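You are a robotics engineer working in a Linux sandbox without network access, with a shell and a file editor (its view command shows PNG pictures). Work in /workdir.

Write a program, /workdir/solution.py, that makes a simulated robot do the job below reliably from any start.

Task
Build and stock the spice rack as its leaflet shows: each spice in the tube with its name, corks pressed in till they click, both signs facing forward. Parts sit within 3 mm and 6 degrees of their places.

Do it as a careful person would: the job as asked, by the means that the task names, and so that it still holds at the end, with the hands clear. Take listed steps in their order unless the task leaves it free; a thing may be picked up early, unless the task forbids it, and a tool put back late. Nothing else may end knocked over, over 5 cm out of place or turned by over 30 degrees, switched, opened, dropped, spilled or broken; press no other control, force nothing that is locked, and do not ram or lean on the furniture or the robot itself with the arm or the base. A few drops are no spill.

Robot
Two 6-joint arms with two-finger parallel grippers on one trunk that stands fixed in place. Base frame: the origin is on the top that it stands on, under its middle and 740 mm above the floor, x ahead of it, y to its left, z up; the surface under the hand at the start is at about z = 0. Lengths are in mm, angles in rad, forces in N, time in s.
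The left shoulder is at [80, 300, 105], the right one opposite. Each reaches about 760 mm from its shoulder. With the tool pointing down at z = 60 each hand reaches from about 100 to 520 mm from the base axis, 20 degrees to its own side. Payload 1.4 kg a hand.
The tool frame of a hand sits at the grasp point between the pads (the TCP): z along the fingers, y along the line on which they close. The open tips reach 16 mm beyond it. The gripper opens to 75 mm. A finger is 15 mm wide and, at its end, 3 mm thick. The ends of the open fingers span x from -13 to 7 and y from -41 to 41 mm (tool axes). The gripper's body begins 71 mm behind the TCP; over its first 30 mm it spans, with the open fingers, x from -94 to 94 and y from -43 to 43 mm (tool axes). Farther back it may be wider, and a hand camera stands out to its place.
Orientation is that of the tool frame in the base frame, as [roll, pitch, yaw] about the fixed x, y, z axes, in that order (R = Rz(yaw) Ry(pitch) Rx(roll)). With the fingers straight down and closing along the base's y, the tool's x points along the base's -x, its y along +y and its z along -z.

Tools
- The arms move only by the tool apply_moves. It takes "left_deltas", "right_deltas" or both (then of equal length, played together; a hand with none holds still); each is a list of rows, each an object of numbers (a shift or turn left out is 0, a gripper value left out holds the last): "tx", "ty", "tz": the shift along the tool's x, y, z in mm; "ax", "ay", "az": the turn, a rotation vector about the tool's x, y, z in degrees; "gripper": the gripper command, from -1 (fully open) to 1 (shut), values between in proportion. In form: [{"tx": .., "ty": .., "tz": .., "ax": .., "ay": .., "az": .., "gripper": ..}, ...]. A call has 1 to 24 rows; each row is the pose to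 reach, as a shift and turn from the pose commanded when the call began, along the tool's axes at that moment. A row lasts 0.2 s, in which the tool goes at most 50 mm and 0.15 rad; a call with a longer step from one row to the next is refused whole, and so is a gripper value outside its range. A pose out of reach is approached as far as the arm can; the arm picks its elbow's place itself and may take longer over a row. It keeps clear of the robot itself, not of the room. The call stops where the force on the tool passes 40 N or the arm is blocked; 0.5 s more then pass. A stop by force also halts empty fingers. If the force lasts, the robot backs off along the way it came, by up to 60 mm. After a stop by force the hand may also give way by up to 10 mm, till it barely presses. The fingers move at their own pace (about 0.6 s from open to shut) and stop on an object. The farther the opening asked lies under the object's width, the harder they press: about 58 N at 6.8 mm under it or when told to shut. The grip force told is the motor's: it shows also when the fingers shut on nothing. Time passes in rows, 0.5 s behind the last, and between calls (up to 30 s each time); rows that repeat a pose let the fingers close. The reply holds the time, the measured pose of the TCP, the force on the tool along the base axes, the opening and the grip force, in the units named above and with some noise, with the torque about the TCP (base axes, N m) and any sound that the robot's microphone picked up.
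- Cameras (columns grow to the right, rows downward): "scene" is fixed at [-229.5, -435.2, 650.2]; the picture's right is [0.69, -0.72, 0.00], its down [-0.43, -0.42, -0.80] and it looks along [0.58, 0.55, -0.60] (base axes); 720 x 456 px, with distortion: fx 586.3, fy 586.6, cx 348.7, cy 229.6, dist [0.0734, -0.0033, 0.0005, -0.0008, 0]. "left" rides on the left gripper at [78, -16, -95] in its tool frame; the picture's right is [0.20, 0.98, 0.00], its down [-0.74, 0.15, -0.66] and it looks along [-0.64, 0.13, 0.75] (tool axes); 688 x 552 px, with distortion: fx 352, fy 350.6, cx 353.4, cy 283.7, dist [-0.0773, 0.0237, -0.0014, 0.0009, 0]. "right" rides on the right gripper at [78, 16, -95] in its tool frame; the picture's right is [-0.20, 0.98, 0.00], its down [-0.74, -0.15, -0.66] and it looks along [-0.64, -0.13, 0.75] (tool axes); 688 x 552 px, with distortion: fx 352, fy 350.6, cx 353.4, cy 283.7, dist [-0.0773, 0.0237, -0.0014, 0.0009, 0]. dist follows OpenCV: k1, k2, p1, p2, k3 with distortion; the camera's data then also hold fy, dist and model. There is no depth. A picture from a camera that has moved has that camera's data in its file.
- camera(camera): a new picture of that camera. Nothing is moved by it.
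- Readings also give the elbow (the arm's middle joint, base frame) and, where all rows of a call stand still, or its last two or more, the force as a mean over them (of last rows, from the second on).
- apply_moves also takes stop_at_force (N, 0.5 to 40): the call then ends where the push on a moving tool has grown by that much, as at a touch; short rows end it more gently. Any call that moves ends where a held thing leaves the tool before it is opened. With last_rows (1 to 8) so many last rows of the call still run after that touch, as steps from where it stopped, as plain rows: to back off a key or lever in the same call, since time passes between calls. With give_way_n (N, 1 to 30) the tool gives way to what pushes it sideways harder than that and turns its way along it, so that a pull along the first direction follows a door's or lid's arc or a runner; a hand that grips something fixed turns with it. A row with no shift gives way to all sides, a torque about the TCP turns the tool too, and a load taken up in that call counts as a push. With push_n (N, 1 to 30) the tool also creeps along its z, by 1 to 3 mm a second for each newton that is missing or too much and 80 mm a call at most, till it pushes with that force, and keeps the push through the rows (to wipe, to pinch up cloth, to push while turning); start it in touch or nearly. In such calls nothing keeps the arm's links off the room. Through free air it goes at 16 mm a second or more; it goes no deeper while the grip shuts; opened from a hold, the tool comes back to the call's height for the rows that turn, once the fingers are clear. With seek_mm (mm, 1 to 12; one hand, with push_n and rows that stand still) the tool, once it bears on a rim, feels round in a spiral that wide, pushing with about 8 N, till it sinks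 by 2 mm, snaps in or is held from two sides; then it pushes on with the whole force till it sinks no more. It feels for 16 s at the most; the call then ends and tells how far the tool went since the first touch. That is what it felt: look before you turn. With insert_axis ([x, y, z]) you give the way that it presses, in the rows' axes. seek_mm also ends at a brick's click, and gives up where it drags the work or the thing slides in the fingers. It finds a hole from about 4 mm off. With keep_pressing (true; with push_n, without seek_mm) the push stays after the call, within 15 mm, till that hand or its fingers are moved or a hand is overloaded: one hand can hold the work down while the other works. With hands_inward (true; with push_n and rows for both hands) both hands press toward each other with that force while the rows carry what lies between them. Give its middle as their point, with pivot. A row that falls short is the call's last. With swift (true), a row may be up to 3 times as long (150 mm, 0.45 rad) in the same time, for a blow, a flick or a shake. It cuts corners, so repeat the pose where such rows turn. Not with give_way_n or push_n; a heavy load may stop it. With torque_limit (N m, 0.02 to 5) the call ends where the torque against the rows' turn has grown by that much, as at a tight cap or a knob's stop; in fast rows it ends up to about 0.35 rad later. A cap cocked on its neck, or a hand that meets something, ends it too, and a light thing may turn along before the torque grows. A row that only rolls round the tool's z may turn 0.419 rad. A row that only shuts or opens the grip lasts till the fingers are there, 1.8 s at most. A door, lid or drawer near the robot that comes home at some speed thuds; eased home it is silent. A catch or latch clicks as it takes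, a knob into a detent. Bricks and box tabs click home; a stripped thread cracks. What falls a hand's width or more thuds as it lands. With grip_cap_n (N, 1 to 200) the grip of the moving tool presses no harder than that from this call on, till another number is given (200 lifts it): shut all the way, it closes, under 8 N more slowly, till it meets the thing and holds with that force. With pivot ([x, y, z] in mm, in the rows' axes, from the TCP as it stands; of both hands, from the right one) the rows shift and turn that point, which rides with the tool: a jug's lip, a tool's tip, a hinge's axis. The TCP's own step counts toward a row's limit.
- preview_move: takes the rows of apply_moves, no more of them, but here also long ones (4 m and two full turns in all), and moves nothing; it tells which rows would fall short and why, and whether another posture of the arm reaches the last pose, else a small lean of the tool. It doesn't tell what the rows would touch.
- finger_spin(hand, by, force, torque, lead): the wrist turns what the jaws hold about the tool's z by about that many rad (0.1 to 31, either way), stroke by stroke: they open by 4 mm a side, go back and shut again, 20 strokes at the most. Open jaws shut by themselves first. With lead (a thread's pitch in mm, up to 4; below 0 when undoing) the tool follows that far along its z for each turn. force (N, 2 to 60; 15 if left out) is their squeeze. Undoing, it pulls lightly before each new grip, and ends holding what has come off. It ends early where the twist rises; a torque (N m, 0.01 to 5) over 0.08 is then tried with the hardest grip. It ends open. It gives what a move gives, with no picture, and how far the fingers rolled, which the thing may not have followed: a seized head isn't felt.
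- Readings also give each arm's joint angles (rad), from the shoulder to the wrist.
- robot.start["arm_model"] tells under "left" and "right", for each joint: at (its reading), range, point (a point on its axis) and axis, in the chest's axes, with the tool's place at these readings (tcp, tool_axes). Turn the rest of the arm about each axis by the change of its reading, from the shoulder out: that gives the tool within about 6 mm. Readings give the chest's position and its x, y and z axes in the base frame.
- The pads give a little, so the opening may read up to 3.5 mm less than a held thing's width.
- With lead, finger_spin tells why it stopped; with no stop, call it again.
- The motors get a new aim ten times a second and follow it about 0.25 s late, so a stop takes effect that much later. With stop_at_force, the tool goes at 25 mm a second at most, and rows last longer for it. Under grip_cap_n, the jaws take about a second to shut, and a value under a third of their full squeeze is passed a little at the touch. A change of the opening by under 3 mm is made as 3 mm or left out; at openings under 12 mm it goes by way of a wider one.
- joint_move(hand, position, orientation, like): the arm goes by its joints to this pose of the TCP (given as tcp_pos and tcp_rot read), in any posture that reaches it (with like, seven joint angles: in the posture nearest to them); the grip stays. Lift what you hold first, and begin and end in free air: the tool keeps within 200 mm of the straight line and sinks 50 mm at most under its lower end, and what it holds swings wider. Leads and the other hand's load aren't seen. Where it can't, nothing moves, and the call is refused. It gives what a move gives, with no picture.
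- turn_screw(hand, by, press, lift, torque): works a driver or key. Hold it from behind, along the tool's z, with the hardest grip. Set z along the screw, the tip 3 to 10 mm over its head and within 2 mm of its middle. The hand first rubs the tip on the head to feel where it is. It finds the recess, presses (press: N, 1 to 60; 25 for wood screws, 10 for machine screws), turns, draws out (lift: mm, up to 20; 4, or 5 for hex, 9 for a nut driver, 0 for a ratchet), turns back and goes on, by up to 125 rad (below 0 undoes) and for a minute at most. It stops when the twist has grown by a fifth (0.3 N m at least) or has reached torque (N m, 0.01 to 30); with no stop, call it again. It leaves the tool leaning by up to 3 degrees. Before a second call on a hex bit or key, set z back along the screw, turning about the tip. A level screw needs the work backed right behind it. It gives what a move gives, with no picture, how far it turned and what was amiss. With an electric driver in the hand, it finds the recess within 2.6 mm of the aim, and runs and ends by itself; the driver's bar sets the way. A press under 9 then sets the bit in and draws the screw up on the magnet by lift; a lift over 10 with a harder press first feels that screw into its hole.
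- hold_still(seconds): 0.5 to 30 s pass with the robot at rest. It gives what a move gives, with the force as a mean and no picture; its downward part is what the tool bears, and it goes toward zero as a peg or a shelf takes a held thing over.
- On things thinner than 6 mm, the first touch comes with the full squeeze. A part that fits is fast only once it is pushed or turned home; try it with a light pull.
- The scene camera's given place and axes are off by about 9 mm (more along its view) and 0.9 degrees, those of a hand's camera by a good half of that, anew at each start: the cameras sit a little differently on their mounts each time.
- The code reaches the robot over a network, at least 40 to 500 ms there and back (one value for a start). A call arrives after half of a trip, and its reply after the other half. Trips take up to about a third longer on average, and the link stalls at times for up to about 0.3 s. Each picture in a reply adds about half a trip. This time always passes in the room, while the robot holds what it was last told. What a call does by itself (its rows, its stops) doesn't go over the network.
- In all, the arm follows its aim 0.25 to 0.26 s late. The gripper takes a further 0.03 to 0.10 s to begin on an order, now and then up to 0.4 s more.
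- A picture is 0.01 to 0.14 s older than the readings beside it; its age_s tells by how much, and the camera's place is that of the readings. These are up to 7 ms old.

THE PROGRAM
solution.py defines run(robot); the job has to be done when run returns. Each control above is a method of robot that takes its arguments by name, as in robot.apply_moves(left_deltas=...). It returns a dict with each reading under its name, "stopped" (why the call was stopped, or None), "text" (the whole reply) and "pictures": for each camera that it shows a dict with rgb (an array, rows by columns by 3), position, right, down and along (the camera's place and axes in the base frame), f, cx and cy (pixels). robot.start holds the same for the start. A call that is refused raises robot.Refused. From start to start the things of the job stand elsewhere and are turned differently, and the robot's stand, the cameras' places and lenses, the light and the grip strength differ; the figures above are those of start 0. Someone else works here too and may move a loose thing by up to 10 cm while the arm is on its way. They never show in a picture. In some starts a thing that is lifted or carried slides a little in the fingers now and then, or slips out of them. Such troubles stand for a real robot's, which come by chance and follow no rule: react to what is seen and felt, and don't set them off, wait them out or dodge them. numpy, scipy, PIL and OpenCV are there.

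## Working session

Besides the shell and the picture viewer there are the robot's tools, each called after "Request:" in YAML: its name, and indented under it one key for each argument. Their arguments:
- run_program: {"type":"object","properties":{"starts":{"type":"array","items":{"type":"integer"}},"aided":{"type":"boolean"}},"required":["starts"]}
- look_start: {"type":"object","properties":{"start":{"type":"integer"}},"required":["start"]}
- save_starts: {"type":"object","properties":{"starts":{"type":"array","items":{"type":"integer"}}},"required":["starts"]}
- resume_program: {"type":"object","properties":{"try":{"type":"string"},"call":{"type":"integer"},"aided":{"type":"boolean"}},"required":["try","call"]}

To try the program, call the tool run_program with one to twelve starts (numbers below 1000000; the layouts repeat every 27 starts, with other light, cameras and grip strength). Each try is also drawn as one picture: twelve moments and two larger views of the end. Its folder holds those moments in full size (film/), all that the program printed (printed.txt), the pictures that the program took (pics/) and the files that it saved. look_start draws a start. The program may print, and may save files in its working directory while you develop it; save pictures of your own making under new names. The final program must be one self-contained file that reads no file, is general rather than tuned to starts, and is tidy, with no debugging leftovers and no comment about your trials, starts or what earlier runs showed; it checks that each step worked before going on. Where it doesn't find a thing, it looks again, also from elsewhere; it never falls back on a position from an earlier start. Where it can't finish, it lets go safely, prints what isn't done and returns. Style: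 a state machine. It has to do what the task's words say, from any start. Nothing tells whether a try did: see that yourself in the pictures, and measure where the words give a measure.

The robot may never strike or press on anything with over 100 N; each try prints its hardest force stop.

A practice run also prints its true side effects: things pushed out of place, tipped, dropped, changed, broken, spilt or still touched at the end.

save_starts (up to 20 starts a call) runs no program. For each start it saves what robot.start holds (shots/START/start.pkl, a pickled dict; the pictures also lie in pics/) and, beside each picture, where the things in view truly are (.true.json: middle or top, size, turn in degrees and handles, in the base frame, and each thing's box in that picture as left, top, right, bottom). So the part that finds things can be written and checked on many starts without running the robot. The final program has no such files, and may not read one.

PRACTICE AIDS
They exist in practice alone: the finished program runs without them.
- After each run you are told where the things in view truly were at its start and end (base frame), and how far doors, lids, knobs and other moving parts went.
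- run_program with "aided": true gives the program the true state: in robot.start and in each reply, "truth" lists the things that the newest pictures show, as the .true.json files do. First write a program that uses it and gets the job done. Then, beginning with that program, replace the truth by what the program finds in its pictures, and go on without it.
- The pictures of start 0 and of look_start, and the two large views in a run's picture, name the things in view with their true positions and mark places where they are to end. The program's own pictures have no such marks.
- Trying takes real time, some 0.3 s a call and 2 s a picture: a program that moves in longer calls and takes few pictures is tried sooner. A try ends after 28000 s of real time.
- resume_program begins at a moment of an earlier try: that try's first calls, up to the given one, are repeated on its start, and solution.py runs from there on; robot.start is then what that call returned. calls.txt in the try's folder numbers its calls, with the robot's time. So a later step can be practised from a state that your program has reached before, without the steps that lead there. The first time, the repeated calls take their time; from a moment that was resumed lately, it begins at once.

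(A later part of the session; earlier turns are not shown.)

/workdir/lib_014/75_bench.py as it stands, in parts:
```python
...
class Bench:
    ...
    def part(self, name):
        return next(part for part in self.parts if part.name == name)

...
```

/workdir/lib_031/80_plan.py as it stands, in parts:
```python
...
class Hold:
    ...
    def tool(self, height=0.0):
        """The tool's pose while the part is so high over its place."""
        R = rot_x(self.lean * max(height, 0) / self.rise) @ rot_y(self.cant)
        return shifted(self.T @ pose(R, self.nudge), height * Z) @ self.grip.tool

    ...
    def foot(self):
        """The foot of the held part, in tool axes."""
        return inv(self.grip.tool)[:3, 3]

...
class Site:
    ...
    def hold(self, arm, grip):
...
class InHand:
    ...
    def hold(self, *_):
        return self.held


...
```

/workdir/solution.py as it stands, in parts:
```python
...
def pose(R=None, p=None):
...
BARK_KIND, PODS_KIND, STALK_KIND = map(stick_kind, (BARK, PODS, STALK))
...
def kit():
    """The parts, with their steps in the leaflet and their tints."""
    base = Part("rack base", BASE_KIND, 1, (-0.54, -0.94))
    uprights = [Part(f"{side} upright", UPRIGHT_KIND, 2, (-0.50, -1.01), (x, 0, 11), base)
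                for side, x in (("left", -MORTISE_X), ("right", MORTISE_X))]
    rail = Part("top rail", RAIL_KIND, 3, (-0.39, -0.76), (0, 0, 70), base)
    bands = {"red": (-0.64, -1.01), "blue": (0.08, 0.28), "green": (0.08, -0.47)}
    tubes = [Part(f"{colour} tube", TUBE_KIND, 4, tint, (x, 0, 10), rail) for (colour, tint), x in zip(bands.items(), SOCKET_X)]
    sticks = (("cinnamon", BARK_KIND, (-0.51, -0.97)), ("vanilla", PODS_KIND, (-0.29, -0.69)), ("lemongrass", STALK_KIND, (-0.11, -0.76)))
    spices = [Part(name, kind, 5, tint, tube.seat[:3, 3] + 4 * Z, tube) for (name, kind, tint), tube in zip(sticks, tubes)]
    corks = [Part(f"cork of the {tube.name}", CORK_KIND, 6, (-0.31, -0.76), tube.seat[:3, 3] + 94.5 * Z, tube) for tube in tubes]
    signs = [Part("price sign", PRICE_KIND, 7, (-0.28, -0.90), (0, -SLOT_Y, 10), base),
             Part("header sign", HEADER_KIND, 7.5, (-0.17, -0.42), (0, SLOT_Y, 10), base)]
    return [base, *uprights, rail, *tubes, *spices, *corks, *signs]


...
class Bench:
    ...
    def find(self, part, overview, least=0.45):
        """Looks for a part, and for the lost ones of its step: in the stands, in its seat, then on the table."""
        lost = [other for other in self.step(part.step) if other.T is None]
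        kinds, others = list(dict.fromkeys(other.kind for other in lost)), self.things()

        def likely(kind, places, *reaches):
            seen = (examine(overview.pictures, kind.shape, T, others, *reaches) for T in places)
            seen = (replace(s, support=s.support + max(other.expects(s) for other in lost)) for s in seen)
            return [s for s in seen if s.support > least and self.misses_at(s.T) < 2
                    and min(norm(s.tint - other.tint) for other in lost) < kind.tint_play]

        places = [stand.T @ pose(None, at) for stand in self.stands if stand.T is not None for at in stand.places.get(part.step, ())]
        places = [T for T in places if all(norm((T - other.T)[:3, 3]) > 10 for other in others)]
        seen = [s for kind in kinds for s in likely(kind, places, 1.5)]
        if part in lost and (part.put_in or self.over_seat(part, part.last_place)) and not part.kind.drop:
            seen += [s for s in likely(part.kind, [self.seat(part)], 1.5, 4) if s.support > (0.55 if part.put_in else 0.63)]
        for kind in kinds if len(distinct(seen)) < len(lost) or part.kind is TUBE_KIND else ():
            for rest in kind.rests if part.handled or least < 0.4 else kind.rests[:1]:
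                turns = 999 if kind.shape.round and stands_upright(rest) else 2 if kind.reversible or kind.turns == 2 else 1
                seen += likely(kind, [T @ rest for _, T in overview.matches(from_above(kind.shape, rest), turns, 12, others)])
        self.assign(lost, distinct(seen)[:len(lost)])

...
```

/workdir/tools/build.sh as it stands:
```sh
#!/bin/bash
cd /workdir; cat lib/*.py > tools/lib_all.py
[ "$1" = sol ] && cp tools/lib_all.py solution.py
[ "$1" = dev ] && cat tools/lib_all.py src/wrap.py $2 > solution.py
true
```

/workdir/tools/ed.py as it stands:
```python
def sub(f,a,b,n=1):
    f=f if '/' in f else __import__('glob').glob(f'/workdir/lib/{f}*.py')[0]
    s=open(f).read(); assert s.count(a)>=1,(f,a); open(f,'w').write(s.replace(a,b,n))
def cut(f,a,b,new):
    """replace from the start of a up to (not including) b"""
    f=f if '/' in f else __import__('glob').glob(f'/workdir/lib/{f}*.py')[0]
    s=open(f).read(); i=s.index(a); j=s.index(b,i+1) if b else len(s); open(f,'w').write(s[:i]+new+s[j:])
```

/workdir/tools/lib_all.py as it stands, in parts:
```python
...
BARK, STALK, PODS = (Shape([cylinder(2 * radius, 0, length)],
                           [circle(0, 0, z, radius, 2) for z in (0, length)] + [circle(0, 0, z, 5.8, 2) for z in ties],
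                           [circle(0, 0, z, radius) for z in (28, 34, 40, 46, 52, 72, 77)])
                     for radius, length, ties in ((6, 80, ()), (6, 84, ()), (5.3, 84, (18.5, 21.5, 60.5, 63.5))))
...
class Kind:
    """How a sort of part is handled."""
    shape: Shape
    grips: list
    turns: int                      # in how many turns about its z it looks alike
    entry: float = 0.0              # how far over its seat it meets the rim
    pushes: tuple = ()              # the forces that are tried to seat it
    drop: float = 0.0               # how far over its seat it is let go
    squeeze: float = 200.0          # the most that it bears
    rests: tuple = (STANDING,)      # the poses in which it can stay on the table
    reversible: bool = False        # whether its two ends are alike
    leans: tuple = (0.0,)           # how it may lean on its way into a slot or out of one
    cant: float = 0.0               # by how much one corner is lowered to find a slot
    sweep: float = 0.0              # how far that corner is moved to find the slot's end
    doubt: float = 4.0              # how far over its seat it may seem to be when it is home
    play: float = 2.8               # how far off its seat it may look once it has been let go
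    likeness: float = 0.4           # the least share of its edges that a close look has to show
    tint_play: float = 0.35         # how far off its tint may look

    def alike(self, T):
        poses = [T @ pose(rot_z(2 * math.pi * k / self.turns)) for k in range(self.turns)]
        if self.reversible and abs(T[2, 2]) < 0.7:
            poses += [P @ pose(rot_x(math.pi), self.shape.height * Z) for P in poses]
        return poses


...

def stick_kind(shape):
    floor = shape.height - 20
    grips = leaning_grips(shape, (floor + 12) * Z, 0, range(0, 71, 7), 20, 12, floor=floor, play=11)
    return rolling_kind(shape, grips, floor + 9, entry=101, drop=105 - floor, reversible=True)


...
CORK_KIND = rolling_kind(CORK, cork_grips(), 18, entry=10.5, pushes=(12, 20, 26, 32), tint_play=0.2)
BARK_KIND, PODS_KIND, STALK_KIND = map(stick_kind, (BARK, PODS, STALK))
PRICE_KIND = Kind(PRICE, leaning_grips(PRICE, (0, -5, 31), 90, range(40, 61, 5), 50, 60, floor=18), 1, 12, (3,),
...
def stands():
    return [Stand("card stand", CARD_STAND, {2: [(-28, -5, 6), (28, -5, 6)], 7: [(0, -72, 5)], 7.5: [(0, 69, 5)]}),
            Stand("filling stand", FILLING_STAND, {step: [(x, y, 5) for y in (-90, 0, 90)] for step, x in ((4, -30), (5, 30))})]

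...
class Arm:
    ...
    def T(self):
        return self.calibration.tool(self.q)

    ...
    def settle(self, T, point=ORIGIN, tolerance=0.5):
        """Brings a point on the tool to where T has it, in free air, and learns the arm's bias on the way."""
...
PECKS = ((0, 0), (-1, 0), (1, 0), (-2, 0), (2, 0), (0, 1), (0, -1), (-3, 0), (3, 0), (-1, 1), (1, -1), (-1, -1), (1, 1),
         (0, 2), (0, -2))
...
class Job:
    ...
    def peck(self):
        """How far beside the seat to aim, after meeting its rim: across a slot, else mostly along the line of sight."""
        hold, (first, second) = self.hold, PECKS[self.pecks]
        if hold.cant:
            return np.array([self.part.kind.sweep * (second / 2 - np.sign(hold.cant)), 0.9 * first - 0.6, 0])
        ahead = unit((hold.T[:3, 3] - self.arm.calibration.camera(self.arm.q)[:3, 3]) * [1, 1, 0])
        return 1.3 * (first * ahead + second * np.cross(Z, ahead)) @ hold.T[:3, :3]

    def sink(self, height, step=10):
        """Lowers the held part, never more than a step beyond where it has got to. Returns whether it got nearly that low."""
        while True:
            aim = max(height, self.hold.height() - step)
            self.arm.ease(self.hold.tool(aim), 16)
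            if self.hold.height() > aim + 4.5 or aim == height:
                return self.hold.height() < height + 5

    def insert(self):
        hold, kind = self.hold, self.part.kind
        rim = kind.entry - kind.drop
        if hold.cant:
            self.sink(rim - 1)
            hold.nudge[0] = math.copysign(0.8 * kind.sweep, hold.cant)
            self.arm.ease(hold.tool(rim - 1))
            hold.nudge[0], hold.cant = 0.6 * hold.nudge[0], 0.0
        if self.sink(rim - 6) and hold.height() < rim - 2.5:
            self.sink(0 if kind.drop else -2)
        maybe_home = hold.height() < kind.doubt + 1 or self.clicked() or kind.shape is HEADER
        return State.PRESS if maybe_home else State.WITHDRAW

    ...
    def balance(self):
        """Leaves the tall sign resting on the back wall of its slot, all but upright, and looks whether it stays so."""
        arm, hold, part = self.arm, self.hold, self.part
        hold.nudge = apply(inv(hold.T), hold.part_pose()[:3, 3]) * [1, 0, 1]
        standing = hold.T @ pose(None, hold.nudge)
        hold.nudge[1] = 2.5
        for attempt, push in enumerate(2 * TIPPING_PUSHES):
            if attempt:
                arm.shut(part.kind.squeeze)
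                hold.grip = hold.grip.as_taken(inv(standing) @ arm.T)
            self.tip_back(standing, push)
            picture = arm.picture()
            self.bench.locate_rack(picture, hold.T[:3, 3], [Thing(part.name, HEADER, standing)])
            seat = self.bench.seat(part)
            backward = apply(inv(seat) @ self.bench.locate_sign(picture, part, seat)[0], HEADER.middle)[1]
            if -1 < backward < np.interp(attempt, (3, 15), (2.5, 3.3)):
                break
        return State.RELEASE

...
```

View /workdir/view/a.png

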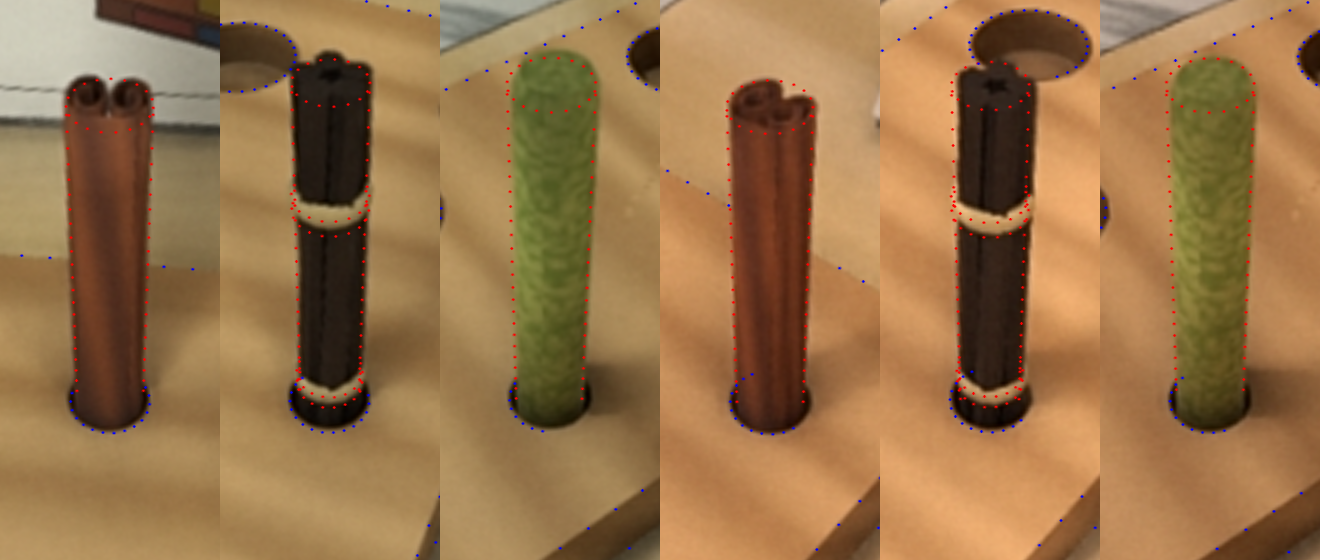

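```bash
cd /workdir && cat tools/hdr.py; python tools/hdr.py 030 031
```

```text
import pickle,glob,sys,re,os
import numpy as np
for run in sorted(sum((glob.glob(f'runs/{a}_start*') for a in sys.argv[1:]),[])):
    if not os.path.exists(run+'/trace.txt'): continue
    L=open(run+'/trace.txt').read().split('\n')
    out=[];pic=None;on=False
    for l in L:
        m=re.match(r'   pic (\d+)',l)
        if m: pic=int(m[1])
        if l.startswith('BALANCE'): on=True
        m=re.match(r'   lean (bal|jud) (\S+)',l)
        if on and m: last=(m[1],float(m[2]),pic)
        if on and (m and m[1]=='bal' or 'judge:header' in l):
            tr=pickle.load(open(f'{run}/pd/{pic:03d}.pkl','rb'))['truth'] or []
            b=[t for t in tr if t['name']=='rack base'];h=[t for t in tr if t['name']=='header sign']
            s='?'
            if b and h:
                y=np.radians(b[0]['yaw']);d=np.array(h[0]['centre'])-b[0]['centre']
                s='%.1f/%d'%(35-abs(-np.sin(y)*d[0]+np.cos(y)*d[1]),h[0]['tilt'])
            out.append('%s%.1f[%s]'%(last[0][0],last[1],s))
    print(run[5:],' '.join(out))
030_start125 b-3.7[-3.3/3] b-1.0[-1.3/1] j-1.1[-1.3/1] j-1.6[-1.3/1] j-2.3[-1.3/1] j-3.4[-1.3/1]
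030_start127 
030_start128 b-2.4[-1.0/1] j0.4[-1.0/1] j-3.1[-1.0/1] j-1.7[-1.0/1] j-1.6[-1.0/1]
030_start130 b-1.8[-1.0/1] j-2.0[-1.0/1] j-2.0[-1.0/1] j-1.8[-1.0/1] j-5.3[-1.0/1]
030_start132 b-1.7[-1.7/1] j-1.9[-1.7/1] j-2.4[-1.7/1] j-2.4[-1.7/1] j-2.3[-1.7/1]
030_start134 b-1.7[-1.1/1] j-1.7[-1.1/1] j-1.6[-1.1/1] j-4.4[-1.1/1] j5.3[-1.1/1]
030_start135 b-2.7[-2.6/1] b-1.7[-1.7/1] j-2.0[-1.7/1] j-2.4[-1.7/1] j-2.7[-1.7/1] j-2.6[-1.7/1]
030_start136 b-2.0[-1.5/1] j-2.1[-1.5/1] j1.3[-1.5/1] j-2.1[-1.5/1] j-2.0[-1.5/1]
030_start138 b-2.3[-1.3/1] j5.3[-1.3/1] j5.3[-1.3/1] j-2.6[-1.3/1] j-3.6[-1.3/1] j-3.5[-1.3/1] j-2.6[-1.3/1] j-3.6[-1.3/1] j-3.5[-1.3/1] b-2.3[-1.7/1] j-2.7[-1.7/1] j-3.3[-1.7/1] j-3.6[-1.7/1] j-3.4[-1.7/1] j-3.4[-1.7/1] j-3.6[-1.7/1] j-3.4[-1.7/1] b-4.0[-2.3/2] b-4.0[-3.5/2] b-3.2[-2.3/2] b-4.4[-3.3/2] b-1.8[-2.3/2] j-3.4[-2.3/2] j-3.4[-2.3/2] j-1.9[-2.3/2] j-4.4[-2.3/2] j-3.7[-2.3/2] j-1.9[-2.3/2] j-4.4[-2.3/2] j-3.7[-2.3/2]
030_start141 b-2.0[-1.4/1] j-1.7[-1.4/1] j-3.3[-1.4/1] j-4.0[-1.4/1] j-3.0[-1.4/1] j-3.3[-1.4/1] j-4.0[-1.4/1] j-3.0[-1.4/1] b-1.4[-1.4/1] j-1.4[-1.4/1] j-3.2[-1.4/1] j-3.9[-1.4/1] j-3.0[-1.4/1] j-3.2[-1.4/1] j-3.9[-1.4/1] j-3.0[-1.4/1] b-4.3[-3.9/3] b-1.5[-1.4/1] j-1.4[-1.4/1] j-3.3[-1.4/1] j-3.4[-1.4/1] j-3.7[-1.4/1] j-3.3[-1.4/1] j-3.4[-1.4/1] j-3.0[-1.4/1]
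030_start148 b-2.2[-2.1/1] j-2.5[-2.1/1] j-2.3[-2.1/1] j-6.7[-2.1/1] j-2.2[-2.1/1]
030_start149 b-6.8[-4.0/3] b-4.1[-3.0/2] b3.6[4.0/3] b3.2[4.0/3] b2.8[4.0/3] b3.2[4.0/3] b-3.2[-2.0/1] b-2.5[-2.0/1] b1.7[4.0/3] b-3.8[-3.0/2] j6.9[-3.0/2] j6.9[-3.0/2] j-5.6[-3.0/2] j-3.7[-3.0/2] j-3.1[-3.0/2] j-5.6[-3.0/2] j-3.7[-3.0/2] j-3.1[-3.0/2] b-4.5[-4.0/2] b-4.0[-2.0/1] b-3.0[-2.0/1] b-5.4[-3.0/2] b-2.9[-2.0/1] b-5.4[-3.0/2] b-3.8[-3.0/2] b-2.8[-2.0/1] b-1.0[-0.0/0] j-0.0[-0.0/0] j-0.9[-0.0/0] j-0.6[-0.0/0] j-0.4[-0.0/0]
031_start137 b-2.7[-2.1/1] b-3.3[-2.1/2] b-3.0[-2.1/2] b-3.7[-2.6/2] b-3.3[-2.4/2] b-4.6[-3.6/3] b-3.5[-2.6/2] b-3.2[-2.4/2] b-2.2[-1.1/1] j-2.3[-1.1/1] j-3.6[-1.1/1] j-3.0[-1.1/1] j-3.0[-1.1/1]
031_start139 b-3.3[-3.2/2] b-4.8[-4.3/3] b-2.6[-3.3/2] b-3.2[-3.3/2] b-2.7[-2.3/2] b-1.9[-2.3/2] j-1.9[-2.3/2] j-2.4[-2.3/2] j-2.6[-2.3/2] j-3.2[-2.3/2]
031_start140 b-2.7[-2.0/1] b-2.4[-1.0/1] j-1.8[-1.0/1] j-3.2[-1.0/1] j-3.2[-1.0/1] j-2.7[-1.0/1]
031_start142 b-4.2[-4.1/3] b-4.0[-4.1/2] b-3.1[-2.0/2] b-4.4[-4.1/3] b-3.2[-3.0/2] b-2.2[-2.0/1] j-2.4[-2.0/1] j-2.8[-2.0/1] j-2.5[-2.0/1] j-2.5[-2.0/1]
031_start143 b-2.4[-1.5/1] j-2.1[-1.5/1] j-2.4[-1.5/1] j-2.9[-1.5/1] j-2.9[-1.5/1]
031_start145 b-2.1[-2.1/1] j-2.2[-2.1/1] j-3.7[-2.1/1] j-4.9[-2.1/1] j-2.1[-2.1/1]
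031_start146 b-4.5[-5.0/3] b-1.6[-2.0/1] j-1.7[-2.0/1] j-2.3[-2.0/1] j5.4[-2.0/1] j-3.4[-2.0/1]
031_start147 b-3.2[-2.0/2] b-1.8[-1.0/1] j-1.9[-1.0/1] j-2.9[-1.0/1] j-4.3[-1.0/1] j-1.3[-1.0/1]
031_start150 b2.6[3.0/2] b-1.8[-1.0/1] j-2.1[-1.0/1] j-2.6[-1.0/1] j-2.5[-1.0/1] j-2.6[-1.0/1]
031_start153 b-2.7[-1.0/1] b-3.1[-1.0/1] b-2.8[-1.0/1] b-3.9[-2.0/1] b-2.8[-1.0/1] b-4.1[-2.0/1] b-5.6[-4.0/3] b-1.2[-0.0/0] j0.9[2.0/1] j1.4[2.0/1] j1.4[2.0/1] j0.1[2.0/1]
031_start154 b-2.7[-3.0/2] b-2.8[-3.0/2] b-2.5[-3.0/1] j-2.6[-3.0/1] j-2.6[-3.0/1] j-2.8[-3.0/1] j-2.3[-3.0/1]
031_start181 b-4.4[-5.1/3] b-2.5[-3.0/2] j-2.5[-3.0/2] j-4.4[-3.0/2] j-3.4[-3.0/2] j-3.4[-3.0/2]
```

```bash
cd /workdir && cat > /tmp/e1.py <<'E'
from ed import *
sub('60','''    drop: float = 0.0               # how far over its seat it is let go
''','''    drop: float = 0.0               # how far over its seat it is let go
    recession: float = 0.0          # how much farther off its rounded or ragged top makes it look
''')
sub('60','''def stick_kind(shape):''','''def stick_kind(shape, recession):''')
sub('60','''drop=105 - floor, reversible=True)''','''drop=105 - floor, recession=recession, reversible=True)''')
sub('60','''BARK_KIND, PODS_KIND, STALK_KIND = map(stick_kind, (BARK, PODS, STALK))''','''BARK_KIND, PODS_KIND, STALK_KIND = stick_kind(BARK, 0.3), stick_kind(PODS, 1.1), stick_kind(STALK, 2.1)''')
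sub('60','''((4, -30), (5, 30))''','''((4, -30), (5, 31))''')
sub('90','''        hold, (first, second) = self.hold, PECKS[self.pecks]
        if hold.cant:
            return np.array([self.part.kind.sweep * (second / 2 - np.sign(hold.cant)), 0.9 * first - 0.6, 0])''','''        hold, kind, (first, second) = self.hold, self.part.kind, PECKS[self.pecks]
        if hold.cant:
            return np.array([kind.sweep * (second / 2 - np.sign(hold.cant)), 0.9 * first - 0.6, 0])''')
sub('90','''        return 1.3 * (first * ahead + second * np.cross(Z, ahead)) @ hold.T[:3, :3]''','''        return ((kind.recession + 1.3 * first) * ahead + 1.3 * second * np.cross(Z, ahead)) @ hold.T[:3, :3]''')
sub('90','''            self.sink(0 if kind.drop else -2)
''','''            if self.sink(0 if kind.drop else -2) and kind.drop:
                self.arm.settle(hold.tool(), hold.foot())
''')
sub('90','''(3, 15), (2.5, 3.3)''','''(2, 16), (2.2, 3.3)''')
E
PYTHONPATH=tools python /tmp/e1.py && sed -n 1,140p lib/80_plan.py; awk 'length>125 {print FILENAME": "FNR": "length}' lib/*.py | wc -l;  awk 'length>130 {print FILENAME": "FNR": "length}' lib/*.py
```

```text
# ---------------------------------------------------------------------------------------------
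# Planning
# ---------------------------------------------------------------------------------------------

ROOMY = 25.0
LINK_RADIUS = 38.0
HOVER = 7.0
CRUISE = 150.0
RELEASE_PLAY = 6.0
LOOSE_GAP = 14.0
AWKWARD = 9.0
PARKING_SWING = 50.0
JOINT_LEVER = np.array([450, 400, 400, 300, 300, 150])


@functools.cache
def fixtures():
    """The feet of the arms and the post between them."""
    feet = [Thing("arm foot", Shape([cylinder(90, 0, 150), box(72, 200, 0, 20)]), pose(None, shoulder(hand) * [1, 1, 0]))
            for hand in SIDE]
    return (*feet, Thing("post", Shape([cylinder(124, 0, 55), cylinder(80, 0, 400)]), pose(None, -12 * X)))


def parking(hand):
    return inverse(hand, polar_pose(hand, PARKING_SWING * SIDE[hand], 220, 260, 35))


@functools.cache
def other_arm(hand):
    """The room that the other arm takes up while it is parked."""
    frame = pose(rot_z(-PARKING_SWING * SIDE[hand] * DEG), shoulder(hand) * [1, -1, 0])
    return Thing("parked arm", Shape([box(530, 140, 150, 560, 65)]), frame)


def clearance(points, things, limit=ROOMY):
    """How near the points come to the things, up to a limit."""
    low, high = points.min(0), points.max(0)
    for thing in things:
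        middle = thing.middle()
        if math.dist(middle, np.minimum(np.maximum(middle, low), high)) < thing.shape.radius + limit:
            limit = min(limit, thing.shape.distance((points - thing.T[:3, 3]) @ thing.T[:3, :3]).min())
    return limit


class Posture:
    """Where an arm's hand, its links and its load are at given joint angles."""

    def __init__(self, arm, q, gap, load=None):
        self.q = q
        self.T = arm.calibration.tool(q)
        self.hand = apply(self.T, hand_cloud(arm.hand, round(gap)))
        self.points = self.hand if load is None else np.vstack([self.hand, apply(self.T, load)])
        self.lowest = self.points[:, 2].min()
        self.berth = berth(arm.hand, q, gap, load)
        self.neighbour = other_arm(arm.hand)
        frames = links(arm.hand, q + arm.calibration.offsets)
        start, elbow, wrist = (frame[:3, 3] + arm.calibration.shift for frame in frames[1:4])
        motor = apply(frames[4], [[0, 0, 0], [-30, 0, 0], [-58, 0, 0]]) + arm.calibration.shift
        self.bones = np.vstack([np.linspace(start, elbow, 9)[4:], np.linspace(elbow, wrist, 9), motor])

    def clearance(self, things):
        """How near they come to the things and to the table, which the fingertips may nearly touch."""
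        things = (*things, self.neighbour)
        tips = self.lowest + 8 * (self.lowest > -3)
        table = min(tips, self.hand[2 * len(FINGER_PIECES[0]):, 2].min(), self.bones[:, 2].min() - LINK_RADIUS)
        return min(clearance(self.points, things), clearance(self.bones, things, ROOMY + LINK_RADIUS) - LINK_RADIUS, table)

    def near_body(self):
        body = (*fixtures(), self.neighbour)
        return clearance(self.points, body, 40) < 40 or clearance(self.bones, body, 70) < 70


def elbow_room(q):
    """How far the joints are from their ends, and the elbow from being stretched."""
    return min(joint_room(q), q[2] - 0.45)


def count_near(q, others):
    return sum(np.abs(q - other).max() < 5 * DEG for other in others)


def stroke_cost(arm, A, B, gap, things):
    """How awkward it is for the hand to go straight from one pose to another; without bound if it can't."""
    ends = []
    for P in (A, B):
        q = inverse(arm.hand, P)
        q = None if q is None or elbow_room(q) < -4 * DEG else arm.calibration.angles(P)
        if q is None or elbow_room(q) < 1.5 * DEG or count_near(q, arm.barred):
            return math.inf
        ends.append(q)
    clear, near = ROOMY, math.inf
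    for q in np.linspace(*ends, 2 + int(norm(B[:3, 3] - A[:3, 3]) / 25)):
        posture = Posture(arm, q, gap)
        clear, near = min(clear, posture.clearance(things)), min(near, posture.berth)
        if clear < 1.5 or near < -4:
            return math.inf
    return (3 * math.exp(-min(map(elbow_room, ends)) / (3 * DEG)) + 2 * max(0.0, 1.0 - ends[0][2])
            + 0.3 * np.abs(ends[0][4:]).sum() + 8 * math.exp(-clear / 5) + 12 * math.exp(-near / 9)
            + 5 * sum(count_near(q, arm.shunned) for q in ends))


@dataclass
class Hold:
    """An arm with a grip on a part at a pose.

    The part comes and goes by rise, leaning by lean at the top; the empty hand comes and goes by way of back.
    nudge and cant put the part a little off the pose, in its own frame, while it is feeling for its seat.
    """
    arm: Arm
    grip: Grip
    T: np.ndarray
    rise: float
    lean: float = 0.0
    back: np.ndarray = None
    cost: float = math.inf
    nudge: tuple = (0.0, 0.0, 0.0)
    cant: float = 0.0

    def tool(self, height=0.0):
        """The tool's pose while the part is so high over its place."""
        R = rot_x(self.lean * max(height, 0) / self.rise) @ rot_y(self.cant)
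        return shifted(self.T @ pose(R, self.nudge), height * Z) @ self.grip.tool

    def part_pose(self):
        """Where the held part is now."""
        return self.arm.T @ inv(self.grip.tool)

    def height(self):
        """How high the held part is over its place."""
        return self.part_pose()[2, 3] - self.T[2, 3]

    def foot(self):
        """The foot of the held part, in tool axes."""
        return inv(self.grip.tool)[:3, 3]

    def outside(self):
        return shifted(self.tool(), self.back)

    def best_cant(self, most):
18
lib/60_parts.py: 220: 138
lib/75_bench.py: 196: 133
```

```bash
cd /workdir && cat > /tmp/e1.py <<'E'
from ed import *
sub('60','''    sticks = (("cinnamon", BARK_KIND, (-0.51, -0.97)), ("vanilla", PODS_KIND, (-0.29, -0.69)), ("lemongrass", STALK_KIND, (-0.11, -0.76)))
''','''    sticks = (("cinnamon", BARK_KIND, (-0.51, -0.97)), ("vanilla", PODS_KIND, (-0.29, -0.69)),
              ("lemongrass", STALK_KIND, (-0.11, -0.76)))
''')
sub('75','''        places = [stand.T @ pose(None, at) for stand in self.stands if stand.T is not None for at in stand.places.get(part.step, ())]
''','''        places = [stand.T @ pose(None, at) for stand in self.stands if stand.T is not None
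                  for at in stand.places.get(part.step, ())]
''')
E
PYTHONPATH=tools python /tmp/e1.py && tools/build.sh dev && python -c "import ast;ast.parse(open('solution.py').read())"
```

```text
(no output)
```

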